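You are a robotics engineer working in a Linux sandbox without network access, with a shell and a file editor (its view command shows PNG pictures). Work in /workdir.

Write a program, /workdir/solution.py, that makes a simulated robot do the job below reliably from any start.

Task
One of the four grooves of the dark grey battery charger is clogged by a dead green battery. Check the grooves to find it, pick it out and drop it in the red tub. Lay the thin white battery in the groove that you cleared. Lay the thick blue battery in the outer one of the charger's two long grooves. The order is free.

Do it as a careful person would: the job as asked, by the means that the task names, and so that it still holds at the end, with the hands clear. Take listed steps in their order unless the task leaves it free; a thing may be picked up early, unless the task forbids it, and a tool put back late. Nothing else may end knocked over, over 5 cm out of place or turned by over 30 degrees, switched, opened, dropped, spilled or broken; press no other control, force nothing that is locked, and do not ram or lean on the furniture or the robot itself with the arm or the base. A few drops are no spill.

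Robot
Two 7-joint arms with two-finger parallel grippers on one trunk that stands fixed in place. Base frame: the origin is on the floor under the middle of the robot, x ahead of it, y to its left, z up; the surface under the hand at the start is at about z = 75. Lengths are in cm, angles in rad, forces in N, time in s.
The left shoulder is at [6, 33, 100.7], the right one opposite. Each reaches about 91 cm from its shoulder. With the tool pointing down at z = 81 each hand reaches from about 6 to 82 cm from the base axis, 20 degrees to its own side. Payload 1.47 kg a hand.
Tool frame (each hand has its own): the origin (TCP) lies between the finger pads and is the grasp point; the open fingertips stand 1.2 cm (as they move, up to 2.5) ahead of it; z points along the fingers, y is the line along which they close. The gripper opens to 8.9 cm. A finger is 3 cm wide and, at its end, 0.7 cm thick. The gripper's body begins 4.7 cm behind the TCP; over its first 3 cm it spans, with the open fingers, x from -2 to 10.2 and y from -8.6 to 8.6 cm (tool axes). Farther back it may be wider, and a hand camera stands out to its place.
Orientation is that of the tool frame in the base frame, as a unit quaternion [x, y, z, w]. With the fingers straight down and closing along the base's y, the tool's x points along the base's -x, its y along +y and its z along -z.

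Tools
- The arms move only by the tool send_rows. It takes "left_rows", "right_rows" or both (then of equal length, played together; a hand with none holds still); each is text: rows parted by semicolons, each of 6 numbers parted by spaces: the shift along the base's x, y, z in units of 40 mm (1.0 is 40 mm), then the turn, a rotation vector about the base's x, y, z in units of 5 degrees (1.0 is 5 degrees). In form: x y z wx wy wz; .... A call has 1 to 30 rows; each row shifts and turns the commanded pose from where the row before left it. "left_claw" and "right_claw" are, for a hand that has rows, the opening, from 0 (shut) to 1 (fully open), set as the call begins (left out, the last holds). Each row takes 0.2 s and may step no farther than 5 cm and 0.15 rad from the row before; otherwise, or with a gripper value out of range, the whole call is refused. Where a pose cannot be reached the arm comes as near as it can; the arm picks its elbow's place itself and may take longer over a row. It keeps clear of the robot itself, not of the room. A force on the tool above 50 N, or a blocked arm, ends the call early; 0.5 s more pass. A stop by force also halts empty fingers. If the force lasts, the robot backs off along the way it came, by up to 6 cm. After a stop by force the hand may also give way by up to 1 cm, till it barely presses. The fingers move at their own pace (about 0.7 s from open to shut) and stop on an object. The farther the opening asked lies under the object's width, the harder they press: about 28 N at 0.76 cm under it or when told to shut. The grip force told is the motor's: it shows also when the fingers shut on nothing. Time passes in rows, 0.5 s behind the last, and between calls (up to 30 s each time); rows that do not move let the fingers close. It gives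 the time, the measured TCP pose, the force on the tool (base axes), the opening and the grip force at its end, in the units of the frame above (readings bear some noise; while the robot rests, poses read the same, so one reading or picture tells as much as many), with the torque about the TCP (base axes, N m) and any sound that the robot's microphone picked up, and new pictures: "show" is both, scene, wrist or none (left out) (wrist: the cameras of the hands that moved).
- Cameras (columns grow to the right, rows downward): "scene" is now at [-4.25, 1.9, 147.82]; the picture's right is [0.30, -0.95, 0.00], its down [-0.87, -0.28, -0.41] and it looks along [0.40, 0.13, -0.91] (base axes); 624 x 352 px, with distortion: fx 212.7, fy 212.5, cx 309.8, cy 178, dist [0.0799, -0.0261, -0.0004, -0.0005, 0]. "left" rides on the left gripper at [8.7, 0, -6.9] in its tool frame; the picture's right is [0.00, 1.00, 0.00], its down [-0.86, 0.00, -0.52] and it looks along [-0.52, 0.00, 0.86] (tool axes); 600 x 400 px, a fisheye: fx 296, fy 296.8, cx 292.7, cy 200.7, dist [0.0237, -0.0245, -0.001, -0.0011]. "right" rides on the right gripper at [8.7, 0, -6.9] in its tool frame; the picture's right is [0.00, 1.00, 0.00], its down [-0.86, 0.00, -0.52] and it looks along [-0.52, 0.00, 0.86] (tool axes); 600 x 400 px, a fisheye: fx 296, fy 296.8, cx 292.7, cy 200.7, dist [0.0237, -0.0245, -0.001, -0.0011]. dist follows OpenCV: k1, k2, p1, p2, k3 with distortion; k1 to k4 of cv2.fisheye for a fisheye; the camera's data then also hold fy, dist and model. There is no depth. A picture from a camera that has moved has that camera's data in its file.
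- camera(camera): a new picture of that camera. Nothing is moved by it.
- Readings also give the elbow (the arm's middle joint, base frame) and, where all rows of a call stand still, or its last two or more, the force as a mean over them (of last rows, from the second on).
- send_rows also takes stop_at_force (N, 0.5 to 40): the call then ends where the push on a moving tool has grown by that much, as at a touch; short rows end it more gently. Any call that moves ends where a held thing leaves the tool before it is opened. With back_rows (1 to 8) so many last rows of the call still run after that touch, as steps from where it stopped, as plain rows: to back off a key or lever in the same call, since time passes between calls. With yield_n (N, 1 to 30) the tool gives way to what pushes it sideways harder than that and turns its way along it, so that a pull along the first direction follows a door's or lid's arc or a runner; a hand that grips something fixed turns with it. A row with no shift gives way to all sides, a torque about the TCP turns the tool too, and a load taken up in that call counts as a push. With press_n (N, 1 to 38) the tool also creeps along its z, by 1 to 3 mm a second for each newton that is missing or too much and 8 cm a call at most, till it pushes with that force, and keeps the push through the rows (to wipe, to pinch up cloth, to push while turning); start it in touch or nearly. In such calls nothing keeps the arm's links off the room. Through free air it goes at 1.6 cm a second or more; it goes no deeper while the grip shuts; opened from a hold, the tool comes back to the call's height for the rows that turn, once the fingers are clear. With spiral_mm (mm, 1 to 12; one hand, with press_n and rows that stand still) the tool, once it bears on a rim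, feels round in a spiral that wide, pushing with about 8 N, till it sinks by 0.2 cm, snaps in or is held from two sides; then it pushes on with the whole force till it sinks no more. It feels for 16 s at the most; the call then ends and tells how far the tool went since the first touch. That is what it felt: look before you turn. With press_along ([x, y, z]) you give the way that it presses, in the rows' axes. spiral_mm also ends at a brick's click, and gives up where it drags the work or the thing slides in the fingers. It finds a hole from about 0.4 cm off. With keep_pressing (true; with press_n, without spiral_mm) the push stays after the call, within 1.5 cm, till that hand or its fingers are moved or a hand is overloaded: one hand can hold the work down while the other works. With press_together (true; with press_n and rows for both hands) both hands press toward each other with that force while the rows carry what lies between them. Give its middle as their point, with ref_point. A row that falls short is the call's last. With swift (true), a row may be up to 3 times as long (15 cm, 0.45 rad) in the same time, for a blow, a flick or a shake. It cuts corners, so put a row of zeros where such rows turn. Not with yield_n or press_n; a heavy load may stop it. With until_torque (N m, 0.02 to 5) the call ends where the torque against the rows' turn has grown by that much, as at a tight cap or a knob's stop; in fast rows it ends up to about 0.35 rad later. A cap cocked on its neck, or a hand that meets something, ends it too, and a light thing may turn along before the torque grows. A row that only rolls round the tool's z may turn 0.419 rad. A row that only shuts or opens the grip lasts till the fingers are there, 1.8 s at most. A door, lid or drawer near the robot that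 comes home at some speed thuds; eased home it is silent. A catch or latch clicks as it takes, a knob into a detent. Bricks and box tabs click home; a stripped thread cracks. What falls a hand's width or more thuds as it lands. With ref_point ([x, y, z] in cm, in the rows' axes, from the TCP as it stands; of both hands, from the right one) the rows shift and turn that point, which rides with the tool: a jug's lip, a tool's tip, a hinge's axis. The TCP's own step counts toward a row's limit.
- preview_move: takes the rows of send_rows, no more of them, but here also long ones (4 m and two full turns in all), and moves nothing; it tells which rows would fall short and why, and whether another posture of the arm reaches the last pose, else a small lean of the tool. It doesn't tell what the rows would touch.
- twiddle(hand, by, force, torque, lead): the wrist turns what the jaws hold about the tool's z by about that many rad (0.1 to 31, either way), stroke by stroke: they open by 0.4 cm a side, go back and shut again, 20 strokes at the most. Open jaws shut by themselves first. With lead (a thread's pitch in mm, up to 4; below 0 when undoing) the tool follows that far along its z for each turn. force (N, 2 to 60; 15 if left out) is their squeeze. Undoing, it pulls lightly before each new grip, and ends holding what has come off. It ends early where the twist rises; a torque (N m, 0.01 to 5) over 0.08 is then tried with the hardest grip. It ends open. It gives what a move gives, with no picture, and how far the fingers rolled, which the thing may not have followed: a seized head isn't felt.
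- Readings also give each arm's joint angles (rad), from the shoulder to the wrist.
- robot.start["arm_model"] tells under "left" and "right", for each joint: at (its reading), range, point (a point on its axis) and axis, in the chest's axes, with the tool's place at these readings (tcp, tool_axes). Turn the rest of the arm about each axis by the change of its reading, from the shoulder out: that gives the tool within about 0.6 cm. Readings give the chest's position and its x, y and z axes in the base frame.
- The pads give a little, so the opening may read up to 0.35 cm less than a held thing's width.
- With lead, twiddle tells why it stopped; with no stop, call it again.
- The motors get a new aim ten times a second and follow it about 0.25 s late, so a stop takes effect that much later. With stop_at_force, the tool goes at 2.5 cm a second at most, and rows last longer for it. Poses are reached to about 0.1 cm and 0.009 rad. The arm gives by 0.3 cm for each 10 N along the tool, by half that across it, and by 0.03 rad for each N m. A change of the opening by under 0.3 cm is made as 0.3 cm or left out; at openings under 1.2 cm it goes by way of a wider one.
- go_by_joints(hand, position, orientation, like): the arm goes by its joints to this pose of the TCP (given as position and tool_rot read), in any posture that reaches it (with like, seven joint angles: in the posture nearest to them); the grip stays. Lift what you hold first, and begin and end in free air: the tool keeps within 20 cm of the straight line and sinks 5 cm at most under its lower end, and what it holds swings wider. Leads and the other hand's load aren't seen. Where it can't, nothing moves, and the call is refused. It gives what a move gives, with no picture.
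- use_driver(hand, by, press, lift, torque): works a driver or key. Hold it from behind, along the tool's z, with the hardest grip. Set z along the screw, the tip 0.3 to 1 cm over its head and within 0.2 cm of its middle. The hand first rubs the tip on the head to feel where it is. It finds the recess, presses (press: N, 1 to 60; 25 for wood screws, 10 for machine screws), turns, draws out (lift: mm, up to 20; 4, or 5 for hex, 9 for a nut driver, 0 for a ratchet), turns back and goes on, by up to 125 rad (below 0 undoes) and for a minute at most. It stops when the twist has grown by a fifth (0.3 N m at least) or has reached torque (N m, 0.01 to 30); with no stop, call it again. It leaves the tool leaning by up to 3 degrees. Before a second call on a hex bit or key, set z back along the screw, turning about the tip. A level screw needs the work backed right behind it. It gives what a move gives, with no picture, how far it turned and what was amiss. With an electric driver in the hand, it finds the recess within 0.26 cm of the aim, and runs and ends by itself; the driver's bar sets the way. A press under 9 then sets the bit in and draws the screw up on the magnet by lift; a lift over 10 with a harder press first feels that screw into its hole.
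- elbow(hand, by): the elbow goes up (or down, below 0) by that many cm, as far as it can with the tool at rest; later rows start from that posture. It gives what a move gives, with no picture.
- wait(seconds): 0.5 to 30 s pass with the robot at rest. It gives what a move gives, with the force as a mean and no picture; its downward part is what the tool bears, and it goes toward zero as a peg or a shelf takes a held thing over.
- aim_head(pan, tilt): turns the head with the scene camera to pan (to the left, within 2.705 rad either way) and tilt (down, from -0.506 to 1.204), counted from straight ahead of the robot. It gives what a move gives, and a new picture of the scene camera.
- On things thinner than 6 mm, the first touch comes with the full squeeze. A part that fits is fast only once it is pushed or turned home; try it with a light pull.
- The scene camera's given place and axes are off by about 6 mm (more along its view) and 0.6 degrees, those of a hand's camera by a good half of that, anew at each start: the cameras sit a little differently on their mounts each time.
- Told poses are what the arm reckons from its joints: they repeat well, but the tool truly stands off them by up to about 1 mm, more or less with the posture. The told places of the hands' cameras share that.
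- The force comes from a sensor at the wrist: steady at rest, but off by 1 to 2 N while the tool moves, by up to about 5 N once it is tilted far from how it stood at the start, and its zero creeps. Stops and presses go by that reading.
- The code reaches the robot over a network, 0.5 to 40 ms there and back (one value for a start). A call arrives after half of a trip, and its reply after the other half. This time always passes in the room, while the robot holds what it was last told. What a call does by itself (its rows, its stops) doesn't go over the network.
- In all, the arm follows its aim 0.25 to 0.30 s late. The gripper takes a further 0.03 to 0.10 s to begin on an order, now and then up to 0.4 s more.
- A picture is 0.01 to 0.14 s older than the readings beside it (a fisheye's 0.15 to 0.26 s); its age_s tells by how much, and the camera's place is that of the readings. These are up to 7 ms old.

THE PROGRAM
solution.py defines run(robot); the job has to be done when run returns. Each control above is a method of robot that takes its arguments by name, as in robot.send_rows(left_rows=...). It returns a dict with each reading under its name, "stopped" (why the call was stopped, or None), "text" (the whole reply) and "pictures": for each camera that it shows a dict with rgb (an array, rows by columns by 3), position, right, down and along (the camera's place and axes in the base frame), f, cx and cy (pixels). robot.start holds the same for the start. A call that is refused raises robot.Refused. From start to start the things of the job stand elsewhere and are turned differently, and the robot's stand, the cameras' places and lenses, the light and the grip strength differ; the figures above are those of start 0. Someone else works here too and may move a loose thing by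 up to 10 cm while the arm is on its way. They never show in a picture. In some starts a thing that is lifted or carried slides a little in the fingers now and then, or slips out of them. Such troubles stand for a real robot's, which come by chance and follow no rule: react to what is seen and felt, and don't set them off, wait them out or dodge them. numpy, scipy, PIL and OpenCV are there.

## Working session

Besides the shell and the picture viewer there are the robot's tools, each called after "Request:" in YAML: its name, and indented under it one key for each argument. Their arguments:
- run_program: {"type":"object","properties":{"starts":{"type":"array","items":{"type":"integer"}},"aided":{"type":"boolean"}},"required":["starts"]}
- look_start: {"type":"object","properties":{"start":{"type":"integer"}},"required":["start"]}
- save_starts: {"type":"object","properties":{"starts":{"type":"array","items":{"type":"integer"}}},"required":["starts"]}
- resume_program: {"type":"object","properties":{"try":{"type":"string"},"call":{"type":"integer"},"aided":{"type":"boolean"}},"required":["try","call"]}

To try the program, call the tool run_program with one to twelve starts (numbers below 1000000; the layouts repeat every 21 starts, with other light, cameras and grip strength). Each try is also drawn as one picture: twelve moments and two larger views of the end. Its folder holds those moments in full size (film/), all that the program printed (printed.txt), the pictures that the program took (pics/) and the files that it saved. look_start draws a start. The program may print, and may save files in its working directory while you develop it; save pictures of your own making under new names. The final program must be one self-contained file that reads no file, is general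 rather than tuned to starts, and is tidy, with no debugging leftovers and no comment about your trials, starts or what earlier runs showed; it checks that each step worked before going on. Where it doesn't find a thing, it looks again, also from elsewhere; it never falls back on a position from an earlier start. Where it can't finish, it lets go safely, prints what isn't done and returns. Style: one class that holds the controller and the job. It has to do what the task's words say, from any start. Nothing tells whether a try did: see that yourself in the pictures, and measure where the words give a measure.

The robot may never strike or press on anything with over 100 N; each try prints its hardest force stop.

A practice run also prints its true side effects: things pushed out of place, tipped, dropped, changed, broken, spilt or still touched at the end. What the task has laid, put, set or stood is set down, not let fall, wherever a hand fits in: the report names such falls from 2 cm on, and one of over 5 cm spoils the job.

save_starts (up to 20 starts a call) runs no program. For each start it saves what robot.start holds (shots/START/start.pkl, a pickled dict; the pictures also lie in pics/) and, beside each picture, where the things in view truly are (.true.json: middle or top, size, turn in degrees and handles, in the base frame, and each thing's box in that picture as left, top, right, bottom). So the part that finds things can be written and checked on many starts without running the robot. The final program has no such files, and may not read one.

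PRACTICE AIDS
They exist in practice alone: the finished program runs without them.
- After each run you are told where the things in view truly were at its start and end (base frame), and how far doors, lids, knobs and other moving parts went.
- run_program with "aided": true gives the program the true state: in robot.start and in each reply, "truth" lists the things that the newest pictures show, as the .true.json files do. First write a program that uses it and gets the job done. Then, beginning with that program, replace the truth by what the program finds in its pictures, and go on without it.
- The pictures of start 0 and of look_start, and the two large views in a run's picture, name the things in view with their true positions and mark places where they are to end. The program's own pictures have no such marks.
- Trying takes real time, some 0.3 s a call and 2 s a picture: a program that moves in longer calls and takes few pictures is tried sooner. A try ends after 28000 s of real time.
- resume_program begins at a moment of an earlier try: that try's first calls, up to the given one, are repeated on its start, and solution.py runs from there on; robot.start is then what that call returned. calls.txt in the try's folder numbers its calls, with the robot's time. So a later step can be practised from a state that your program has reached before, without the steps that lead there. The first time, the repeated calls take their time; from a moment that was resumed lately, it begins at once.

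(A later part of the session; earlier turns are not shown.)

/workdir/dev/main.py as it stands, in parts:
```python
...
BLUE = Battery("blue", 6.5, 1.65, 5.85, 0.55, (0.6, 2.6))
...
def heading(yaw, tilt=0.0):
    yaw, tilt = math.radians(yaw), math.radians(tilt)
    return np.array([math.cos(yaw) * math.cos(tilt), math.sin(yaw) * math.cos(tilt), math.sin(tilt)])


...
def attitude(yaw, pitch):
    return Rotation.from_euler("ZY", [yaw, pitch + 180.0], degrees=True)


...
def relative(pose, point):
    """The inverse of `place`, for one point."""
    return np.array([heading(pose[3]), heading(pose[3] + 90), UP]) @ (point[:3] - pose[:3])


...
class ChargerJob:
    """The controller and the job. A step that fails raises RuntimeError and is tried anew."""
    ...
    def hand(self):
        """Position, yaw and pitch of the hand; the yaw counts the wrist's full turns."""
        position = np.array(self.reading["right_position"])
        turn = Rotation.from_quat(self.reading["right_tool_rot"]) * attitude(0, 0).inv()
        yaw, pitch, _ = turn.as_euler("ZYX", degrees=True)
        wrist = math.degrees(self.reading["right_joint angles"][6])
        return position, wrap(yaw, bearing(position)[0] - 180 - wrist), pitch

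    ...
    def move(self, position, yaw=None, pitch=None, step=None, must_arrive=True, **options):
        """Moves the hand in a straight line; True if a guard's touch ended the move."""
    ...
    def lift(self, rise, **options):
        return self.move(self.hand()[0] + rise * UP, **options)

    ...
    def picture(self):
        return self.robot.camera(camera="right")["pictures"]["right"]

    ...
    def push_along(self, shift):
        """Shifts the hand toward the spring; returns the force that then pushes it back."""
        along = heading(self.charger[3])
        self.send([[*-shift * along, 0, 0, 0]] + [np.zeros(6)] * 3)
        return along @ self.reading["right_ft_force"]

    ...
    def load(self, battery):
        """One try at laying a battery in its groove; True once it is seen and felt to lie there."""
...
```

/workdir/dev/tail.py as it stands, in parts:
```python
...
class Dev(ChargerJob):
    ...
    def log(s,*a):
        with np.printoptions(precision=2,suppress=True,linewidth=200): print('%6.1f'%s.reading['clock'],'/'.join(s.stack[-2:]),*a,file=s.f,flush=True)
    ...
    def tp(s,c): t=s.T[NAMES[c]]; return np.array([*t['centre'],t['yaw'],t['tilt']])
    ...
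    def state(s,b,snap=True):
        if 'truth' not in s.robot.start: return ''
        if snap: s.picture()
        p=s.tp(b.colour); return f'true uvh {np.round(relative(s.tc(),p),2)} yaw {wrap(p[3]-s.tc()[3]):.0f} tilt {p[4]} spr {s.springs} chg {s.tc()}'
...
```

Request:
run_program:
  starts: [0]
  aided: true

```text
start 0: the program ran to its end; ended at 915 s after 543 calls; force stops 0; side effects: charger was pushed out of place; picture: runs/008_start0/film.png
truly, at the start (base frame, cm): alkaline AAA battery middle [60.0, -12.0, 78.1], turned 2.0 degrees; tub for used batteries top [26.8, 35.6, 75.2], turned 158.0 degrees; rechargeable AAA battery middle [39.5, -19.1, 75.5], turned 112.0 degrees; charger's right small bay top [59.9, -11.7, 76.8], turned -93.0 degrees; lithium battery middle [32.0, 2.1, 75.8], turned -119.0 degrees; charger's left big bay top [59.5, -0.2, 76.8], turned -93.0 degrees; battery spring middle [54.9, 10.6, 77.7], slid to -0.0 (shut 0.0, open 0.3); battery tester middle [56.0, 8.8, 76.7], turned -86.0 degrees; battery spring middle [56.1, -4.1, 77.7], slid to -0.0 (shut 0.0, open 0.3); battery charger middle [57.0, -5.8, 76.7], turned -93.0 degrees; tray for rechargeables middle [60.0, -25.0, 75.7], turned -94.0 degrees; tub for used batteries middle [26.8, 35.6, 78.5], turned 158.0 degrees; eraser middle [71.0, 9.5, 75.6], turned -65.0 degrees; tray for lithium batteries middle [70.5, -24.0, 75.9], turned -87.0 degrees
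truly, at the end (base frame, cm): alkaline AAA battery middle [27.0, 36.4, 75.7], turned -108.0 degrees; tub for used batteries top [26.8, 35.6, 75.2], turned 158.0 degrees; rechargeable AAA battery middle [57.3, -14.0, 77.3], turned 14.0 degrees; charger's right small bay top [57.3, -14.2, 76.8], turned -76.0 degrees; lithium battery middle [40.6, -16.1, 75.8], turned -30.0 degrees; charger's left big bay top [53.6, -3.3, 76.8], turned -76.0 degrees; battery spring middle [54.3, -11.3, 77.4], slid to -0.0 (shut 0.0, open 0.3); battery spring middle [51.4, -8.0, 77.7], slid to -0.0 (shut 0.0, open 0.3); battery charger middle [52.8, -9.4, 76.7], turned -76.0 degrees; battery spring middle [50.5, -4.1, 77.7], slid to -0.0 (shut 0.0, open 0.3); tray for rechargeables middle [60.0, -25.0, 75.7], turned -94.0 degrees; tray for lithium batteries middle [70.5, -24.0, 75.9], turned -87.0 degrees; battery spring middle [57.2, 6.8, 77.4], slid to -0.0 (shut 0.0, open 0.3); battery spring middle [54.9, 10.6, 77.7], slid to -0.0 (shut 0.0, open 0.3); battery tester middle [56.0, 8.8, 76.7], turned -86.0 degrees; tub for used batteries middle [26.8, 35.6, 78.5], turned 158.0 degrees
truly, parts that move: battery spring slides from 0 (shut) to 3 (open) mm: -0 at the start, -0 to 1.9 on the way, -0 at the end; battery cover slides from 0 (shut) to 54 (open) mm: 0 at the start, 0 to 0 on the way, 0 at the end
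Not done: the blue battery is not in its groove.
t 915.3 pics 112
```

```bash
cd /workdir && cut -c1-230 runs/008_start0/log.txt | head -90
```

```text
  36.3 calibrate/touch_down True h 4.91 [-0.4, 0.3, 0.4]
  39.3 calibrate table 75.00999999999999 mount [ 0.27  0.38  0.24  0.04 -0.17 -0.04] charger [56.98 -5.69 75.01 -3.03] [-0.02  0.11  0.01 -0.03]
  47.3 find_tub [ 26.67  35.83  75.01 -22.25]
  51.9 discard/find green [ 59.92 -11.85  77.73   0.38   0.  ] [-0.08  0.15 -0.37 -1.62 -2.  ]
  68.7 discard/pick [ 59.89 -11.89  78.22   0.74  -5.54] hold [-0.01 -0.    2.16] 1.04 [-0.04  0.59  0.49  1.74 -0.35  0.9  -2.56] [-0.11  0.11  0.12 -1.26 -7.54]
  79.6 drop_in_tub/find_tub [ 26.7   35.71  75.01 -22.17]
  88.9 discard/drop_in_tub None
  88.9 discard False
  90.2 discard/find green [  26.92   36.6    75.53 -107.85    0.  ] [-0.08  0.2  -0.17  0.15 -4.  ]
  91.7 discard/find_tub [ 26.7   35.71  75.01 -22.25]
  91.7 discard True
  99.0 load/find white [ 39.52 -19.    75.53 112.29   0.  ] [0.02 0.1  0.03 0.29 0.  ]
 117.5 load/pick [ 39.51 -19.    75.53 112.11   0.  ] hold [-0.02 -0.    2.12] 1.01 [-0.29 -0.11  0.7   2.62  0.13  0.61  1.48] [0.01 0.1  0.03 0.11 0.  ]
 128.2 hover_over_groove/sight_charger True [56.98 -5.65 75.01 -3.06] [-0.02  0.15  0.01 -0.06]
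 128.2 insert/hover_over_groove hold err [ 0.09 -0.04  0.04] yaw 0.322681301565126 tilt 1.0 [-0.26  0.67  0.78  1.72 -0.55  0.98 -2.37]
 136.1 insert/touch_down True h 5.30 [0.3, -0.6, 1.2]
 137.2 insert/push_along in [ 3.61 -5.66  5.4 ] true uvh [ 4.1  -5.59  3.3 ] yaw 0 tilt 15.0 spr [] chg [57.  -5.8 75.  -3. ]
 138.6 insert/push_along 0 -0.1 [-0.1, -0.1, 0.5] [ 3.61 -5.66  5.4 ]
 139.9 insert/push_along 0.12 0.2 [0.2, -0.4, 0.4] [ 3.5  -5.72  5.41]
 141.2 insert/push_along 0.12 0.1 [0.1, 0.0, 0.3] [ 3.4  -5.66  5.4 ]
 142.6 insert/push_along 0.12 0.4 [0.4, -0.1, 0.2] [ 3.29 -5.7   5.4 ]
 143.9 insert/push_along 0.12 0.2 [0.2, 0.0, 0.5] [ 3.13 -5.66  5.4 ]
 145.3 insert/push_along 0.12 0.3 [0.3, -0.1, 0.5] [ 3.04 -5.68  5.37]
 146.6 insert/push_along 0.12 -0.1 [-0.1, -0.4, 0.7] [ 2.91 -5.64  5.38]
 148.0 insert/push_along 0.12 1.3 [1.3, 0.4, 1.3] [ 2.76 -5.68  5.45]
 149.3 insert/push_along 0.08 1.6 [1.6, -0.1, 1.2] [ 2.69 -5.63  5.46]
 152.8 insert/release before release [1.5, -0.4, 0.5] true uvh [ 3.39 -5.48  3.1 ] yaw 1 tilt 3.0 spr [0.09] chg [56.9 -5.8 75.  -4. ]
 156.1 load/insert None true uvh [ 3.3  -5.58  2.8 ] yaw -2 tilt 14.0 spr [] chg [56.9 -5.8 75.  -4. ]
 159.0 press_home/sight_charger True [56.91 -5.7  75.01 -3.69] [0.01 0.1  0.01 0.31]
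 164.6 press_home/touch_down True h 6.07 [1.4, 0.1, 1.6]
 165.9 load/press_home False true uvh [ 3.3  -5.58  2.8 ] yaw -2 tilt 14.0 spr [] chg [56.9 -5.8 75.  -4. ]
 165.9 load False
 172.6 load/find white [ 59.72 -11.42  77.73  -6.14   0.  ] [ -0.08   0.18  -0.07  -0.14 -14.  ]
 172.6 load/sight_charger True [56.87 -5.57 75.01 -4.37] [-0.03  0.23  0.01 -0.37]
 189.3 load/pick [ 59.67 -11.44  77.89  -6.09 -12.96] hold [ 0.02 -0.    2.26] 1.04 [-0.23  0.68  0.74  1.73 -0.55  0.95 -2.31] [ -0.13   0.16   0.09  -0.09 -26.96]
 197.8 set_down/touch_down True h 3.33 [0.4, 0.5, 0.6]
 199.6 load/set_down None
 199.6 load False
 204.5 load/find white [ 42.37 -10.45  75.53 -48.88   0.  ] [ -0.03   0.15   0.03   0.12 -13.  ]
 204.5 load/sight_charger True [56.87 -5.63 75.01 -3.44] [-0.03  0.07  0.01 -0.44]
 219.9 load/pick [ 42.37 -10.45  75.53 -48.78   0.  ] hold [ 0.   -0.    2.17] 1.04 [-0.3   0.17  0.85  2.38 -0.2   0.67 -1.58] [ -0.03   0.15   0.03   0.22 -13.  ]
 224.6 hover_over_groove/sight_charger True [56.92 -5.62 75.01 -3.37] [ 0.02  0.08  0.01 -0.37]
 224.6 insert/hover_over_groove hold err [-0.1   0.01  0.04] yaw -0.5632805651185038 tilt 14.0 [-0.23  0.64  0.74  1.72 -0.51  0.97 -2.38]
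 232.5 insert/touch_down True h 5.30 [0.2, -0.1, 1.2]
 233.7 insert/push_along in [ 3.59 -5.78  5.42] true uvh [ 4.3  -5.68  3.3 ] yaw -1 tilt 20.0 spr [] chg [56.9 -5.7 75.  -3. ]
 235.0 insert/push_along 0 0.3 [0.3, -0.2, 0.8] [ 3.59 -5.78  5.42]
 236.4 insert/push_along 0.12 0.4 [0.4, -0.2, 0.9] [ 3.46 -5.71  5.4 ]
 237.7 insert/push_along 0.12 0.3 [0.3, -0.2, 1.1] [ 3.35 -5.75  5.41]
 239.1 insert/push_along 0.12 0.3 [0.3, -0.1, 1.0] [ 3.22 -5.69  5.39]
 240.4 insert/push_along 0.12 0.1 [0.1, -0.1, 0.6] [ 3.15 -5.71  5.38]
 241.8 insert/push_along 0.12 0.1 [0.1, -0.1, 0.6] [ 3.05 -5.76  5.37]
 243.1 insert/push_along 0.12 -0.1 [-0.1, -0.1, 0.5] [ 2.92 -5.71  5.38]
 244.4 insert/push_along 0.12 0.0 [0.0, -0.3, 0.7] [ 2.79 -5.73  5.44]
 245.8 insert/push_along 0.12 0.0 [0.0, -0.3, 0.5] [ 2.65 -5.68  5.42]
 247.1 insert/push_along 0.12 1.2 [1.2, 0.2, 1.0] [ 2.58 -5.73  5.43]
 248.5 insert/push_along 0.08 1.2 [1.2, -0.2, 1.1] [ 2.46 -5.69  5.43]
 251.9 insert/release before release [-1.1, -0.7, 1.6] true uvh [ 3.3  -5.58  2.9 ] yaw 1 tilt 14.0 spr [0.14] chg [56.8 -5.7 75.  -4. ]
 255.2 load/insert None true uvh [ 3.61 -5.76  2.9 ] yaw -3 tilt 24.0 spr [] chg [56.8 -5.7 75.  -4. ]
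 258.1 press_home/sight_charger True [56.8  -5.6  75.01 -4.25] [ 0.    0.1   0.01 -0.25]
 263.1 press_home/touch_down True h 6.11 [-0.5, 0.1, 1.6]
 264.4 load/press_home False true uvh [ 3.61 -5.76  2.9 ] yaw -3 tilt 23.0 spr [] chg [56.8 -5.7 75.  -4. ]
 264.4 load False
 271.2 load/find white [ 59.96 -11.49  77.73  -6.77   0.  ] [ -0.04   0.21  -0.17   0.23 -23.  ]
 271.2 load/sight_charger True [56.75 -5.57 75.01 -4.35] [-0.05  0.13  0.01 -0.35]
 287.8 load/pick [ 59.96 -11.53  77.97  -7.31  13.34] hold [0.05 0.   2.24] 1.04 [-0.2   0.67  0.7   1.72 -0.51  0.95 -2.32] [-0.04  0.17  0.07 -0.31 -9.66]
 296.2 set_down/touch_down True h 3.40 [-0.1, 0.0, 0.2]
 297.9 load/set_down None
 297.9 load False
 302.8 load/find white [ 42.29 -10.24  75.53 -49.75   0.  ] [ -0.01   0.16   0.03   0.25 -11.  ]
 302.8 load/sight_charger True [56.79 -5.52 75.01 -4.07] [-0.01  0.08  0.01 -0.07]
 317.8 load/pick [ 42.29 -10.25  75.53 -49.73   0.  ] hold [-0.01 -0.    2.16] 1.01 [-0.26  0.16  0.81  2.38 -0.18  0.66 -1.58] [ -0.01   0.15   0.03   0.27 -11.  ]
 322.5 hover_over_groove/sight_charger True [56.76 -5.5  75.01 -4.01] [-0.04  0.1   0.01 -0.01]
 322.5 insert/hover_over_groove hold err [-0.12 -0.08 -0.  ] yaw -0.10215879665892658 tilt 17.0 [-0.21  0.62  0.7   1.74 -0.49  0.96 -2.38]
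 330.5 insert/touch_down True h 5.30 [-0.1, 0.3, 1.1]
 331.7 insert/push_along in [ 3.61 -5.73  5.41] true uvh [ 4.31 -5.71  3.4 ] yaw -1 tilt 23.0 spr [] chg [56.8 -5.6 75.  -4. ]
 333.0 insert/push_along 0 -0.1 [-0.1, 0.1, 0.4] [ 3.6  -5.73  5.41]
 334.4 insert/push_along 0.12 -0.4 [-0.4, 0.1, 0.7] [ 3.53 -5.66  5.41]
 335.7 insert/push_along 0.12 -0.1 [-0.1, -0.1, 0.8] [ 3.41 -5.72  5.39]
 337.1 insert/push_along 0.12 -0.0 [0.0, 0.1, 0.8] [ 3.29 -5.66  5.39]
 338.4 insert/push_along 0.12 0.1 [0.1, -0.1, 0.8] [ 3.15 -5.72  5.37]
 339.8 insert/push_along 0.12 0.2 [0.2, 0.0, 0.4] [ 3.04 -5.66  5.39]
 341.1 insert/push_along 0.12 0.1 [0.1, -0.1, 0.3] [ 2.91 -5.7   5.45]
 342.4 insert/push_along 0.12 -0.0 [0.0, 0.1, 0.3] [ 2.77 -5.66  5.44]
 343.8 insert/push_along 0.12 -0.1 [-0.1, 0.0, 0.5] [ 2.63 -5.71  5.43]
 345.1 insert/push_along 0.12 1.1 [1.1, 0.4, 1.3] [ 2.58 -5.74  5.46]
 346.5 insert/push_along 0.08 1.0 [1.0, -0.1, 1.0] [ 2.45 -5.7   5.49]
 349.9 insert/release before release [1.5, 0.2, 1.4] true uvh [ 3.4  -5.62  3.1 ] yaw 1 tilt 18.0 spr [0.05] chg [56.7 -5.6 75.  -5. ]
 353.2 load/insert None true uvh [ 3.29 -5.53  3.1 ] yaw 1 tilt 18.0 spr [] chg [56.7 -5.6 75.  -5. ]
 356.1 press_home/sight_charger True [56.65 -5.51 75.01 -4.78] [-0.05  0.09  0.01  0.22]
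 362.9 press_home/touch_down True h 5.22 [-0.3, -0.1, 1.5]
```

```bash
cd /workdir && cut -c1-200 runs/008_start0/log.txt | tail -n +91 | grep -v "push_along 0" | grep -v sight_charger | head -70
```

```text
 364.5 load/press_home True true uvh [ 3.3  -5.63  2.3 ] yaw 0 tilt 14.0 spr [0.19] chg [56.7 -5.6 75.  -5. ]
 364.5 load False
 371.2 load/find white [ 59.43 -11.34  77.73  -4.53   0.  ] [ -0.07   0.16   0.43   0.47 -14.  ]
 371.2 load True
 377.2 load/find blue [ 32.02   2.27  75.83 240.93   0.  ] [  0.02   0.17   0.03 359.93   0.  ]
 391.9 load/pick [ 32.     2.22  75.83 240.86   0.  ] hold [-0.09  0.    1.93] 1.6 [ 0.26  0.17  0.67  2.36 -0.17  0.65 -0.01] [ -0.     0.12   0.03 359.86   0.  ]
 398.4 insert/hover_over_groove hold err [-0.12 -0.02  0.01] yaw -0.1858816441170461 tilt 1.0 [ 0.04  0.8   0.71  1.46 -0.56  1.09 -2.19]
 406.0 insert/touch_down True h 5.70 [0.0, 0.0, 1.2]
 407.2 insert/push_along in [2.56 5.72 5.85] true uvh [3.21 5.8  4.  ] yaw 0 tilt 16.0 spr [0.19] chg [56.7 -5.6 75.  -5. ]
 430.2 insert/release before release [1.7, 0.1, 10.2] true uvh [2.6  5.74 3.8 ] yaw -2 tilt 8.0 spr [0.19] chg [56.4 -5.6 75.  -3. ]
 435.5 load/insert None true uvh [2.6  5.74 3.4 ] yaw -1 tilt 15.0 spr [0.19] chg [56.4 -5.6 75.  -3. ]
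 443.1 press_home/touch_down True h 7.00 [-0.3, 0.2, 1.4]
 444.2 load/press_home False true uvh [2.6  5.74 3.4 ] yaw -1 tilt 15.0 spr [0.19] chg [56.4 -5.6 75.  -3. ]
 444.2 load False
 450.7 load/find blue [59.18  0.15 78.03 -3.07  0.  ] [ -0.12   0.15  -0.37   0.93 -15.  ]
 467.8 load/pick [59.22  0.09 78.45 -3.03 17.58] hold [-0.   -0.    2.14] 1.6 [ 0.06  0.81  0.68  1.48 -0.55  1.05 -2.22] [-0.08  0.09  0.05  0.97  2.58]
 475.8 set_down/touch_down True h 3.77 [0.1, 0.5, 0.8]
 477.9 load/set_down None
 477.9 load False
 482.6 load/find blue [ 41.95 -10.18  75.83 -47.3    0.  ] [-0.05  0.22  0.03 -0.3  -3.  ]
 503.7 load/pick [ 42.01 -10.23  75.83 -47.22   0.  ] hold [-0.05  0.    1.99] 1.6 [-0.72  0.38  1.28  2.37 -0.56  0.74 -1.34] [ 0.01  0.17  0.03 -0.22 -3.  ]
 508.4 insert/hover_over_groove hold err [-0.13 -0.06  0.04] yaw -0.044118057616003625 tilt 2.0 [-0.15  0.9   1.03  1.56 -0.83  1.17 -2.18]
 515.9 insert/touch_down True h 5.74 [0.1, 0.6, 1.0]
 517.1 insert/push_along in [2.7  5.64 5.85] true uvh [3.41 5.72 3.9 ] yaw 0 tilt 15.0 spr [0.19] chg [54.8 -5.5 75.   5. ]
 540.3 insert/release before release [1.4, 1.4, 10.4] true uvh [2.62 5.76 3.9 ] yaw -1 tilt 7.0 spr [0.19] chg [54.5 -5.5 75.   6. ]
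 545.4 load/insert None true uvh [2.61 5.66 3.4 ] yaw -1 tilt 15.0 spr [0.19] chg [54.5 -5.5 75.   6. ]
 552.9 press_home/touch_down True h 7.04 [-0.3, 1.0, 0.9]
 554.0 load/press_home False true uvh [2.61 5.66 3.4 ] yaw -1 tilt 15.0 spr [0.19] chg [54.5 -5.5 75.   6. ]
 554.0 load False
 560.7 load/find blue [56.36  0.54 78.03  6.14  0.  ] [ -0.14   0.14  -0.37   1.14 -15.  ]
 578.2 load/pick [56.39  0.51 78.45  5.56 12.44] hold [-0.03 -0.    2.2 ] 1.6 [-0.13  0.9   0.98  1.58 -0.82  1.12 -2.18] [-0.11  0.11  0.05  0.56 -2.56]
 586.1 set_down/touch_down True h 3.78 [0.5, 0.7, 0.6]
 587.9 load/set_down None
 587.9 load False
 592.7 load/find blue [ 41.41 -12.77  75.83 -38.47   0.  ] [-0.09  0.23  0.03 -0.47 -2.  ]
 614.2 load/pick [ 41.45 -12.81  75.83 -38.63   0.  ] hold [-0. -0.  2.] 1.6 [-1.75 -0.09  2.28  2.46  0.12  0.63 -2.04] [-0.05  0.19  0.03 -0.63 -2.  ]
 618.9 insert/hover_over_groove hold err [-0.14 -0.04 -0.01] yaw -0.06002959898805216 tilt 3.0 [-2.08 -0.61  2.59  1.69  0.38  0.95 -2.98]
 626.7 insert/touch_down True h 5.72 [0.4, 0.7, 1.4]
 627.8 insert/push_along in [2.67 5.7  5.83] true uvh [3.27 5.75 3.9 ] yaw 0 tilt 15.0 spr [0.19] chg [53.3 -5.5 75.  12. ]
 648.6 insert/release before release [0.1, 0.0, 10.5] true uvh [2.47 5.79 3.9 ] yaw -1 tilt 6.0 spr [0.19] chg [53.2 -5.6 75.  13. ]
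 653.2 load/insert None true uvh [2.54 5.67 3.4 ] yaw -1 tilt 15.0 spr [0.19] chg [53.2 -5.6 75.  13. ]
 660.6 press_home/touch_down True h 7.01 [-0.2, 0.5, 2.1]
 661.7 load/press_home False true uvh [2.54 5.67 3.4 ] yaw -1 tilt 15.0 spr [0.19] chg [53.2 -5.6 75.  13. ]
 661.7 load False
 668.7 load/find blue [54.2   0.64 78.03 11.56  0.  ] [ -0.2    0.14  -0.37  -0.44 -15.  ]
 685.6 load/pick [54.2   0.59 78.57 11.65  8.38] hold [0.04 0.   1.95] 1.6 [-2.05 -0.65  2.56  1.7   0.43  0.93 -3.  ] [-0.2   0.09  0.17 -0.35 -6.62]
 693.1 set_down/touch_down True h 3.67 [0.4, 0.3, 0.5]
 694.9 load/set_down None
 694.9 load False
 700.0 load/find blue [ 40.73 -14.24  75.83 -31.52   0.  ] [-0.07  0.16  0.03  0.48  0.  ]
 715.2 load/pick [ 40.78 -14.28  75.83 -31.74   0.  ] hold [ 0.01 -0.    1.93] 1.6 [-1.48 -0.04  1.98  2.51  0.07  0.62 -2.14] [-0.02  0.12  0.03  0.26  0.  ]
 719.7 insert/hover_over_groove hold err [-0.07  0.04  0.01] yaw -0.4402007916692412 tilt 1.0 [-1.99 -0.63  2.48  1.71  0.46  0.97 -3.06]
 727.8 insert/touch_down True h 5.71 [0.2, 0.0, 1.5]
 728.9 insert/push_along in [2.71 5.66 5.81] true uvh [3.29 5.81 3.9 ] yaw 0 tilt 15.0 spr [0.19] chg [52.9 -6.  75.  13. ]
 749.5 insert/release before release [1.4, 1.8, 11.0] true uvh [2.57 5.75 3.9 ] yaw -1 tilt 6.0 spr [0.19] chg [52.8 -6.  75.  14. ]
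 754.2 load/insert None true uvh [2.47 5.77 3.4 ] yaw -1 tilt 15.0 spr [0.19] chg [52.8 -6.  75.  14. ]
 761.9 press_home/touch_down True h 6.99 [-0.3, -0.1, 1.4]
 763.0 load/press_home False true uvh [2.47 5.77 3.4 ] yaw -1 tilt 15.0 spr [0.19] chg [52.8 -6.  75.  14. ]
 763.0 load False
 770.0 load/find blue [53.68  0.23 78.03 12.84  0.  ] [ -0.12   0.03  -0.37  -0.16 -15.  ]
 787.5 load/pick [53.69  0.2  78.5  13.49  9.15] hold [-0.03  0.    2.09] 1.6 [-2.02 -0.63  2.53  1.74  0.44  0.91 -3.05] [-0.11 -0.    0.1   0.49 -5.85]
 795.4 set_down/touch_down True h 3.69 [0.6, 0.4, 0.1]
 797.1 load/set_down None
 797.1 load False
 802.2 load/find blue [ 40.41 -14.93  75.83 -31.09   0.  ] [-0.09  0.17  0.03 -0.09  0.  ]
 823.2 load/pick [ 40.45 -14.97  75.83 -31.3    0.  ] hold [0.07 0.   1.94] 1.6 [-1.94  0.01  2.42  2.53 -0.01  0.61 -2.11] [-0.05  0.13  0.03 -0.3   0.  ]
 827.9 insert/hover_over_groove hold err [-0.13 -0.04  0.05] yaw 0.053265374026011614 tilt 1.0 [-2.13 -0.56  2.66  1.75  0.31  0.91 -3.  ]
 835.8 insert/touch_down True h 5.73 [0.5, 0.1, 1.3]
 836.9 insert/push_along in [2.74 5.76 5.82] true uvh [3.42 5.81 3.9 ] yaw 0 tilt 15.0 spr [0.19] chg [52.6 -6.6 75.  15. ]
 857.5 insert/release before release [0.5, 0.1, 11.7] true uvh [2.67 5.68 3.9 ] yaw -1 tilt 7.0 spr [0.19] chg [52.5 -6.6 75.  16. ]
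```

```bash
cd /workdir && awk '$1>406 && $1<436' runs/008_start0/log.txt | cut -c1-200; ls runs/008_start0/ | grep -E "push|release|insert" | head -20
```

```text
 407.2 insert/push_along in [2.56 5.72 5.85] true uvh [3.21 5.8  4.  ] yaw 0 tilt 16.0 spr [0.19] chg [56.7 -5.6 75.  -5. ]
 408.5 insert/push_along 0 -0.1 [-0.1, 0.2, 0.5] [2.56 5.72 5.85]
 409.9 insert/push_along 0.12 0.1 [0.1, 0.2, 0.5] [2.46 5.69 5.82]
 411.2 insert/push_along 0.12 -0.0 [0.0, 0.5, 0.4] [2.32 5.7  5.85]
 412.6 insert/push_along 0.12 0.2 [0.2, 0.5, 0.4] [2.26 5.66 5.87]
 413.9 insert/push_along 0.12 -0.1 [-0.1, 0.2, 0.6] [2.12 5.71 5.83]
 415.3 insert/push_along 0.12 -0.2 [-0.2, 0.3, 0.4] [2.01 5.69 5.83]
 416.6 insert/push_along 0.12 -0.3 [-0.3, 0.2, 0.5] [1.95 5.65 5.83]
 418.0 insert/push_along 0.12 -0.4 [-0.4, 0.4, 0.3] [1.79 5.7  5.9 ]
 419.3 insert/push_along 0.12 -0.3 [-0.3, 0.3, 0.6] [1.63 5.74 5.85]
 420.7 insert/push_along 0.12 -0.2 [-0.2, 0.2, 0.3] [1.56 5.7  5.84]
 422.0 insert/push_along 0.12 1.8 [1.8, -0.4, 1.5] [1.41 5.7  5.89]
 423.4 insert/push_along 0.08 1.5 [1.6, 0.6, 1.1] [1.36 5.69 5.88]
 430.2 insert/release before release [1.7, 0.1, 10.2] true uvh [2.6  5.74 3.8 ] yaw -2 tilt 8.0 spr [0.19] chg [56.4 -5.6 75.  -3. ]
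 435.5 load/insert None true uvh [2.6  5.74 3.4 ] yaw -1 tilt 15.0 spr [0.19] chg [56.4 -5.6 75.  -3. ]
105_push_along.pkl
106_release.pkl
107_insert.pkl
19_push_along.pkl
20_release.pkl
21_insert.pkl
31_push_along.pkl
32_release.pkl
33_insert.pkl
43_push_along.pkl
44_release.pkl
45_insert.pkl
54_push_along.pkl
55_release.pkl
56_insert.pkl
67_push_along.pkl
68_release.pkl
69_insert.pkl
80_push_along.pkl
81_release.pkl
```

```bash
cd /workdir && cat > dev/zoom.py <<'EOF'
import pickle,cv2,numpy as np,sys
out=sys.argv[1]; x0,y0,x1,y1,sc,cols=map(int,sys.argv[2].split(',')); ims=[]
for f in sys.argv[3:]:
    im=pickle.load(open(f,'rb'))['pic']['rgb'][y0:y1,x0:x1,::-1]
    im=cv2.resize((255*np.clip(im/200.,0,1)**0.55).astype(np.uint8),None,fx=sc,fy=sc,interpolation=cv2.INTER_CUBIC)
    cv2.putText(im,f.split('/')[-1][:-4],(5,20),0,0.6,(0,255,255),2); ims.append(im)
while len(ims)%cols: ims.append(ims[0]*0)
cv2.imwrite(out,np.vstack([np.hstack(ims[i:i+cols]) for i in range(0,len(ims),cols)]))
EOF
python3 dev/zoom.py dev/v1.png 220,110,370,330,3 runs/008_start0/5{4,5,6}_*.pkl 2>/dev/null || python3 dev/zoom.py dev/v1.png 220,110,370,330,3,4 runs/008_start0/5{4,5,6}_*.pkl runs/008_start0/20_*.pkl; grep -n " 40[5-9]\.\| 41[0-9]\." runs/008_start0/calls.txt | cut -c1-150 | head
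```

```text
233:233 406.0 s send_rows
234:234 407.2 s send_rows
235:235 407.2 s camera
236:236 408.5 s send_rows
237:237 409.9 s send_rows
238:238 411.2 s send_rows
239:239 412.6 s send_rows
240:240 413.9 s send_rows
241:241 415.3 s send_rows
242:242 416.6 s send_rows
```

View /workdir/dev/v1.png

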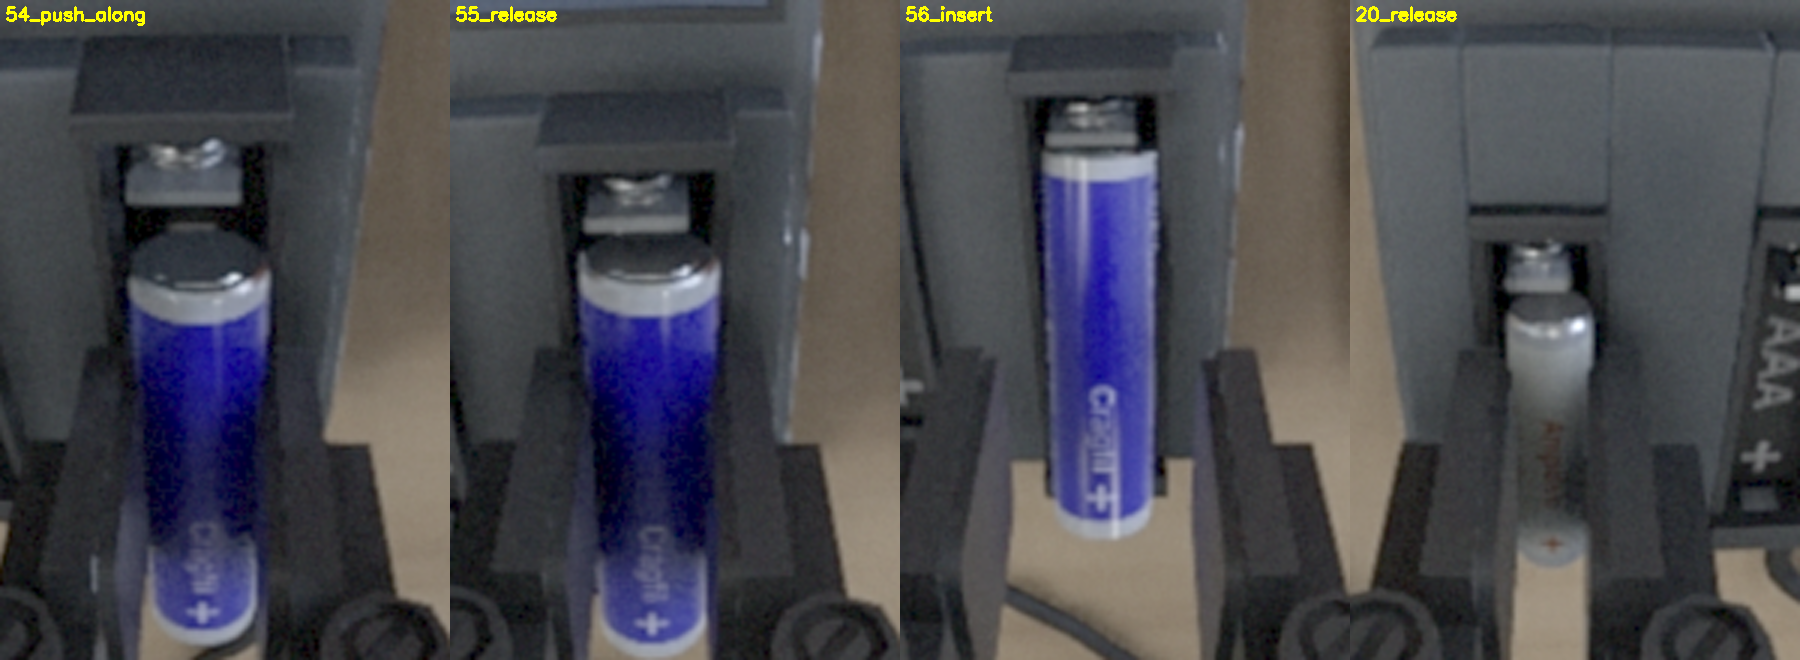

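```bash
cd /workdir && cat > dev/exp1.py <<'EOF'

def run(robot):
    s=Dev(robot); s.picture(); s.charger=np.array([56.66,-5.5,75.01,-4.8]); s.table=75.01; s.held=BLUE; b=BLUE
    s.hold=np.array([-0.09,0,1.93])
    s.lift(0.12)
    def rep(tag): s.picture(); p=s.tp('blue'); s.log(tag,relative(s.charger,s.hand()[0]),'pitch %.1f'%s.hand()[2],s.reading['right_ft_force'],'bat(old frame)',relative(s.charger,p),s.state(b,False))
    rep('start'); ChargerJob.push_along(s,0.6); rep('')
    for k in range(10): ChargerJob.push_along(s,0.08); rep('push')
    yaw=s.hand()[1]; edge=np.array([1.5,0,2.5]); pivot=s.hand()[0]+attitude(yaw,-15).apply(edge)
    for tilt in (13,11,9,7,5,3,1):
        pivot-=0.03*heading(yaw); s.move(pivot-attitude(yaw,-tilt).apply(edge),yaw,-tilt); rep('pivot')
    print(s.reading['text'][:1500]); print([k for k in s.reading])
    for t in s.robot.camera(camera='right')['truth']:
        if 'spring' in t['name'] or 'bay' in t['name'] or 'lith' in t['name']: s.log(t)
EOF
cat dev/main.py dev/tail.py dev/exp1.py > solution.py
```

```text
(no output)
```

Request:
resume_program:
  try: "008_start0"
  call: 233
  aided: true

```text
start 0: the program ran to its end; ended at 433 s after 42 calls; force stops 0; side effects: cell is still touched; picture: runs/009_start0/film.png
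truly, at the start (base frame, cm): alkaline AAA battery middle [60.0, -12.0, 78.1], turned 2.0 degrees; tub for used batteries top [26.8, 35.6, 75.2], turned 158.0 degrees; rechargeable AAA battery middle [39.5, -19.1, 75.5], turned 112.0 degrees; charger's right small bay top [59.9, -11.7, 76.8], turned -93.0 degrees; lithium battery middle [32.0, 2.1, 75.8], turned -119.0 degrees; charger's left big bay top [59.5, -0.2, 76.8], turned -93.0 degrees; battery spring middle [54.9, 10.6, 77.7], slid to -0.0 (shut 0.0, open 0.3); battery tester middle [56.0, 8.8, 76.7], turned -86.0 degrees; battery spring middle [56.1, -4.1, 77.7], slid to -0.0 (shut 0.0, open 0.3); battery charger middle [57.0, -5.8, 76.7], turned -93.0 degrees; tray for rechargeables middle [60.0, -25.0, 75.7], turned -94.0 degrees; tub for used batteries middle [26.8, 35.6, 78.5], turned 158.0 degrees; eraser middle [71.0, 9.5, 75.6], turned -65.0 degrees; tray for lithium batteries middle [70.5, -24.0, 75.9], turned -87.0 degrees
truly, at the end (base frame, cm): alkaline AAA battery middle [27.0, 36.4, 75.7], turned -108.0 degrees; tub for used batteries top [26.8, 35.6, 75.2], turned 158.0 degrees; rechargeable AAA battery middle [59.4, -11.3, 77.3], turned -3.0 degrees; charger's right small bay top [59.3, -11.4, 76.8], turned -93.0 degrees; lithium battery middle [59.1, 0.1, 78.8], turned -5.0 degrees; charger's left big bay top [58.9, 0.0, 76.8], turned -93.0 degrees; battery spring middle [55.7, 0.2, 77.7], slid to -0.0 (shut 0.0, open 0.3); battery spring middle [55.5, -3.8, 77.7], slid to -0.0 (shut 0.0, open 0.3); battery spring middle [57.2, 6.8, 77.4], slid to -0.0 (shut 0.0, open 0.3); battery charger middle [56.4, -5.6, 76.7], turned -93.0 degrees; battery spring middle [57.3, -7.8, 77.4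], slid to -0.0 (shut 0.0, open 0.3); battery tester middle [56.0, 8.8, 76.7], turned -86.0 degrees; battery spring middle [54.9, 10.6, 77.7], slid to -0.0 (shut 0.0, open 0.3); battery spring middle [56.9, -11.3, 77.4], slid to 0.19 (shut 0.0, open 0.3); eraser middle [71.0, 9.5, 75.6], turned -65.0 degrees; battery charger cord middle [76.1, -4.0, 75.8]
truly, parts that move: battery spring slides from 0 (shut) to 3 (open) mm: -0 at the start, -0 to 1.9 on the way, 1.9 at the end
clock: 432.7
left_position: [22.03, 61.96, 111.91]
left_tool_rot: [0.001, 1.0, 0.001, 0.0]
left_ft_force: [-0.3, 0.6, -0.3]
left_mean force: [-0.33, 0.62, -0.32]
left_torque: [-0.08, -0.03, -0.01]
left_grip_width: 8.87
left_gripper_force: 0.1
left_joint angles: [1.145, -1.52, -0.534, 1.888, -1.016, 2.501, -2.939]
left_elbow: [-3.61, 60.51, 106.7]
right_position: [58.85, 0.17, 80.64]
right_tool_rot: [0.044, 0.999, 0.0, 0.011]
right_ft_force: [0.3, 1.2, 9.6]
right_mean force: [0.18, 1.22, 10.16]
right_torque: [-0.06, -0.33, 0.01]
right_grip_width: 1.6
right_gripper_force: 28.1
right_joint angles: [0.051, 0.817, 0.688, 1.52, -0.597, 1.002, -2.15]
right_elbow: [29.89, -28.5, 117.8]
right joints allow a turn about the tool's z of: [5.934, -1.047]
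chest position: [-0.01, 0.01, 100.72]
chest axes: [[1.0, 0.0, 0.0002], [0.0, 1.0, 0.0], [-0.0002, 0.0, 1.0]]
head pan, tilt: [0.309, 1.143]
['stopped', 'text', 'clock', 'left_position', 'left_tool_rot', 'left_ft_force', 'left_mean force', 'left_torque', 'left_grip_width', 'left_gripper_force', 'left_joint angles', 'left_elbow', 'right_position', 'right_tool_rot', 'right_ft_force', 'right_mean force', 'right_torque', 'right_grip_width', 'right_gripper_force', 'right_joint angles', 'right_elbow', "right joints allow a turn about the tool's z of", 'chest position', 'chest axes', 'head pan, tilt', 'truth', 'pictures']
```

```bash
cd /workdir && cut -c1-260 runs/009*/log.txt
```

```text
 407.2  start [2.56 5.7  5.83] pitch -15.3 [0.0, 0.0, 0.3] bat(old frame) [3.28 5.69 3.99] true uvh [3.21 5.8  4.  ] yaw 0 tilt 16.0 spr [0.19] chg [56.7 -5.6 75.  -5. ]
 408.6   [2.   5.71 5.8 ] pitch -15.3 [0.3, 0.2, 0.2] bat(old frame) [2.78 5.65 3.99] true uvh [2.71 5.76 4.  ] yaw 0 tilt 16.0 spr [0.19] chg [56.7 -5.6 75.  -5. ]
 409.9  push [1.91 5.64 5.87] pitch -15.3 [0.0, 0.3, 0.5] bat(old frame) [2.68 5.64 3.99] true uvh [2.61 5.75 4.  ] yaw 0 tilt 16.0 spr [0.19] chg [56.7 -5.6 75.  -5. ]
 411.3  push [1.77 5.72 5.88] pitch -15.3 [0.0, 0.4, 0.4] bat(old frame) [2.58 5.64 3.99] true uvh [2.51 5.74 4.  ] yaw 0 tilt 16.0 spr [0.19] chg [56.7 -5.6 75.  -5. ]
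 412.6  push [1.76 5.72 5.88] pitch -15.3 [-0.2, 0.4, 0.4] bat(old frame) [2.58 5.64 3.99] true uvh [2.51 5.74 4.  ] yaw 0 tilt 16.0 spr [0.19] chg [56.7 -5.6 75.  -5. ]
 414.0  push [1.69 5.68 5.86] pitch -15.3 [-0.2, 0.3, 0.3] bat(old frame) [2.48 5.63 3.99] true uvh [2.41 5.73 4.  ] yaw 0 tilt 16.0 spr [0.19] chg [56.7 -5.6 75.  -5. ]
 415.4  push [1.57 5.74 5.85] pitch -15.3 [-0.1, 0.2, 0.4] bat(old frame) [2.27 5.71 3.99] true uvh [2.2  5.81 4.  ] yaw 0 tilt 16.0 spr [0.19] chg [56.7 -5.6 75.  -5. ]
 416.8  push [1.57 5.73 5.85] pitch -15.3 [-0.1, 0.2, 0.4] bat(old frame) [2.27 5.71 3.99] true uvh [2.2  5.81 4.  ] yaw 0 tilt 16.0 spr [0.19] chg [56.7 -5.6 75.  -5. ]
 418.1  push [1.5  5.7  5.88] pitch -15.3 [0.9, 0.4, 1.2] bat(old frame) [2.28 5.61 3.99] true uvh [2.21 5.71 4.  ] yaw 0 tilt 16.0 spr [0.19] chg [56.7 -5.6 75.  -5. ]
 419.5  push [1.42 5.73 5.88] pitch -15.4 [2.1, -0.1, 1.7] bat(old frame) [2.17 5.7  4.09] true uvh [2.3  5.77 4.1 ] yaw -1 tilt 16.0 spr [0.19] chg [56.6 -5.6 75.  -4. ]
 420.8  push [1.38 5.71 5.91] pitch -15.3 [1.5, 0.8, 1.6] bat(old frame) [2.07 5.69 4.09] true uvh [2.2  5.77 4.1 ] yaw -1 tilt 16.0 spr [0.19] chg [56.6 -5.6 75.  -4. ]
 422.2  push [1.26 5.76 5.9 ] pitch -15.4 [1.8, -0.3, 1.7] bat(old frame) [2.07 5.69 4.09] true uvh [2.3  5.77 4.1 ] yaw -1 tilt 16.0 spr [0.19] chg [56.5 -5.6 75.  -4. ]
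 423.4  pivot [1.19 5.73 5.81] pitch -12.6 [0.4, 0.1, 0.3] bat(old frame) [1.87 5.68 3.89] true uvh [2.3  5.73 3.9 ] yaw -2 tilt 13.0 spr [0.19] chg [56.4 -5.6 75.  -3. ]
 424.5  pivot [1.45 5.75 5.88] pitch -11.0 [-0.1, 0.3, 0.2] bat(old frame) [2.07 5.69 3.99] true uvh [2.5  5.74 4.  ] yaw -2 tilt 11.0 spr [0.19] chg [56.4 -5.6 75.  -3. ]
 425.7  pivot [1.45 5.77 5.75] pitch -9.0 [0.2, 0.4, 0.3] bat(old frame) [1.96 5.78 3.79] true uvh [2.4  5.83 3.8 ] yaw -2 tilt 9.0 spr [0.19] chg [56.4 -5.6 75.  -3. ]
 426.9  pivot [1.52 5.76 5.76] pitch -7.1 [-0.4, 0.0, 0.4] bat(old frame) [1.96 5.78 3.79] true uvh [2.4  5.83 3.8 ] yaw -2 tilt 7.0 spr [0.19] chg [56.4 -5.6 75.  -3. ]
 428.0  pivot [1.57 5.75 5.88] pitch -4.9 [0.1, 0.2, 2.6] bat(old frame) [1.97 5.68 3.89] true uvh [2.4  5.73 3.9 ] yaw -2 tilt 5.0 spr [0.19] chg [56.4 -5.6 75.  -3. ]
 431.5  pivot [1.71 5.84 5.74] pitch -2.7 [-1.3, 0.2, 10.1] bat(old frame) [2.06 5.79 3.89] true uvh [2.5  5.84 3.9 ] yaw -2 tilt 6.0 spr [0.19] chg [56.4 -5.6 75.  -3. ]
 432.7  pivot [1.71 5.83 5.63] pitch -1.3 [0.3, 1.2, 9.6] bat(old frame) [1.96 5.78 3.79] true uvh [2.4  5.83 3.8 ] yaw -2 tilt 7.0 spr [0.19] chg [56.4 -5.6 75.  -3. ]
 432.7  {'name': "charger's right small bay", 'top': [59.3, -11.4, 76.8], 'size': [1.3, 4.6], 'yaw': -93.0}
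 432.7  {'name': 'lithium battery', 'centre': [59.1, 0.1, 78.8], 'size': [6.5, 1.6, 1.6], 'yaw': -5.0, 'tilt': 7, 'foot_top_z': [77.6, 80.0]}
 432.7  {'name': "charger's left big bay", 'top': [58.9, 0.0, 76.8], 'size': [1.9, 6.7], 'yaw': -93.0}
 432.7  {'name': 'battery spring', 'centre': [55.7, 0.2, 77.7], 'moves': 'slides', 'axis': [-1.0, 0.05, 0.0], 'now': -0.0, 'shut_open': [0.0, 0.3]}
 432.7  {'name': 'battery spring', 'centre': [55.5, -3.8, 77.7], 'moves': 'slides', 'axis': [-1.0, 0.05, 0.0], 'now': -0.0, 'shut_open': [0.0, 0.3]}
 432.7  {'name': 'battery spring', 'centre': [57.2, 6.8, 77.4], 'moves': 'slides', 'axis': [-1.0, -0.07, 0.0], 'now': -0.0, 'shut_open': [0.0, 0.3]}
 432.7  {'name': 'battery spring', 'centre': [57.3, -7.8, 77.4], 'moves': 'slides', 'axis': [-1.0, 0.05, 0.0], 'now': -0.0, 'shut_open': [0.0, 0.3]}
 432.7  {'name': 'battery spring', 'centre': [54.9, 10.6, 77.7], 'moves': 'slides', 'axis': [-1.0, -0.07, 0.0], 'now': -0.0, 'shut_open': [0.0, 0.3]}
 432.7  {'name': 'battery spring', 'centre': [56.9, -11.3, 77.4], 'moves': 'slides', 'axis': [-1.0, 0.05, 0.0], 'now': 0.19, 'shut_open': [0.0, 0.3]}
```

```bash
cd /workdir && for s in 12 1 2 3 4 5 6 7; do echo "== $s"; grep -a -E "^  (du|open|END)" runs/007_start$s/printed.txt | sed -e 's/np.float64//g' -e "s/'//g" -e 's/(array.*//' | cut -c1-150; done
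```

```text
== 12
  du -0.45 down [2.73, -5.74, 80.53] ([2.71, -5.77, 78.4], yaw, 0.0, tilt, 0, spr, [])
  open ([2.81, -5.76, 77.9], yaw, 0.0, tilt, 16, spr, [])
  END rech 81.09 [0.5, 0.2, 1.5] ([2.71, -5.77, 77.9], yaw, 0.0, tilt, 16, spr, []) 
  du -0.45 down [1.77, 5.73, 81.51] ([1.7, 5.7, 79.2], yaw, 0.0, tilt, 0, spr, [])
  open ([1.9, 5.71, 78.4], yaw, 0.0, tilt, 16, spr, [])
  END lith 82.02 [1.1, 0.1, 2.2] ([2.0, 5.81, 78.4], yaw, 0.0, tilt, 16, spr, []) 
== 1
  du -0.3 down [2.92, -5.72, 80.53] ([2.91, -5.76, 78.3], yaw, 0.0, tilt, 1, spr, [])
  open ([2.91, -5.76, 77.9], yaw, 0.0, tilt, 15, spr, [])
  END rech 81.12 [0.8, -0.5, 1.0] ([2.91, -5.76, 77.9], yaw, 0.0, tilt, 15, spr, []) 
  du -0.3 down [1.92, 5.76, 81.46] ([1.9, 5.71, 79.2], yaw, 0.0, tilt, 1, spr, [])
  open ([2.0, 5.71, 78.4], yaw, -1.0, tilt, 16, spr, [])
  END lith 82.01 [0.8, 0.0, 1.2] ([2.1, 5.72, 78.4], yaw, -1.0, tilt, 15, spr, []) 
== 2
  du -0.2 down [2.98, -5.65, 80.45] ([3.0, -5.65, 78.4], yaw, 0.0, tilt, 1, spr, [])
  open ([3.0, -5.65, 77.8], yaw, -1.0, tilt, 15, spr, [])
  END rech 81.11 [0.7, 0.1, 1.4] ([3.1, -5.65, 77.8], yaw, -1.0, tilt, 15, spr, []) 
  du -0.2 down [2.01, 5.72, 81.88] ([1.9, 5.71, 79.3], yaw, -1.0, tilt, 5, spr, [])
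  open ([2.0, 5.81, 78.4], yaw, 0.0, tilt, 16, spr, [])
  END lith 82.05 [0.4, -0.2, 1.4] ([2.1, 5.82, 78.4], yaw, -1.0, tilt, 15, spr, []) 
== 3
  du -0.1 down [3.07, -5.72, 80.56] ([2.9, -5.66, 78.3], yaw, 0.0, tilt, 1, spr, [])
  open ([3.0, -5.65, 77.8], yaw, 0.0, tilt, 15, spr, [])
  END rech 81.13 [0.7, -0.6, 0.9] ([3.0, -5.65, 77.8], yaw, 0.0, tilt, 15, spr, []) 
  du -0.1 down [2.21, 5.69, 81.52] ([2.1, 5.72, 79.2], yaw, 0.0, tilt, 1, spr, [])
  open ([2.2, 5.72, 78.4], yaw, 0.0, tilt, 15, spr, [])
  END lith 82.07 [0.8, -0.3, 1.3] ([2.3, 5.83, 78.4], yaw, 0.0, tilt, 15, spr, []) 
== 4
  du 0 down [3.23, -5.83, 79.97] ([3.31, -5.83, 77.8], yaw, 0.0, tilt, 1, spr, [0.18])
  open ([3.31, -5.83, 77.8], yaw, 0.0, tilt, 1, spr, [0.18])
  END rech 80.2 [0.0, -0.2, 1.4] ([3.3, -5.73, 77.3], yaw, 0.0, tilt, 3, spr, [0.19]) 
  du 0 down [2.25, 5.75, 80.94] ([2.3, 5.73, 78.7], yaw, 0.0, tilt, 1, spr, [0.11, 0.19])
  open ([2.3, 5.73, 78.7], yaw, 0.0, tilt, 1, spr, [0.1, 0.19])
  END lith 80.77 [-7.6, -1.9, 35.1] ([2.31, 5.63, 77.6], yaw, 0.0, tilt, 2, spr, [0.19, 0.19]) 
== 5
  du 0.1 down [3.27, -5.75, 80.72] ([3.2, -5.74, 78.3], yaw, 0.0, tilt, 0, spr, [])
  open ([3.3, -5.73, 77.8], yaw, 0.0, tilt, 14, spr, [])
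  END rech 80.18 [-14.1, 0.7, 34.7] ([3.4, -5.73, 77.3], yaw, 0.0, tilt, 3, spr, [0.19]) 
  du 0.1 down [2.39, 5.8, 81.04] ([2.4, 5.83, 78.9], yaw, 0.0, tilt, 1, spr, [0.02, 0.19])
  open ([2.4, 5.83, 78.9], yaw, 0.0, tilt, 1, spr, [0.02, 0.19])
  END lith 80.86 [-0.4, -0.1, 1.4] ([2.3, 5.83, 77.6], yaw, 0.0, tilt, 8, spr, [0.19, 0.19]) 
== 6
  du 0.2 down [3.46, -5.67, 80.09] ([3.3, -5.73, 77.9], yaw, 0.0, tilt, 1, spr, [0.18])
  open ([3.3, -5.73, 77.8], yaw, 2.0, tilt, 14, spr, [])
  END rech 80.32 [-0.9, 0.4, 1.3] ([3.3, -5.64, 77.3], yaw, 0.0, tilt, 2, spr, [0.19]) 
  du 0.2 down [2.34, 5.77, 81.12] ([2.4, 5.73, 78.9], yaw, 0.0, tilt, 1, spr, [0.01, 0.19])
  open ([2.4, 5.73, 78.9], yaw, 0.0, tilt, 1, spr, [0.01, 0.19])
  END lith 80.89 [-0.2, -0.1, 1.3] ([2.3, 5.73, 77.6], yaw, 0.0, tilt, 0, spr, [0.19, 0.19]) 
== 7
  du 0.3 down [3.57, -5.67, 80.59] ([3.6, -5.62, 78.3], yaw, 0.0, tilt, 0, spr, [])
  open ([3.5, -5.62, 77.8], yaw, 0.0, tilt, 14, spr, [])
  END rech 81.08 [-1.3, -0.1, 2.3] ([3.5, -5.62, 77.8], yaw, 1.0, tilt, 14, spr, []) 
  du 0.3 down [2.53, 5.72, 81.56] ([2.6, 5.74, 79.2], yaw, 0.0, tilt, 1, spr, [])
  open ([2.5, 5.74, 78.4], yaw, 0.0, tilt, 15, spr, [])
  END lith 81.98 [-0.3, -0.5, 2.0] ([2.6, 5.74, 78.4], yaw, 0.0, tilt, 16, spr, []) 
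```

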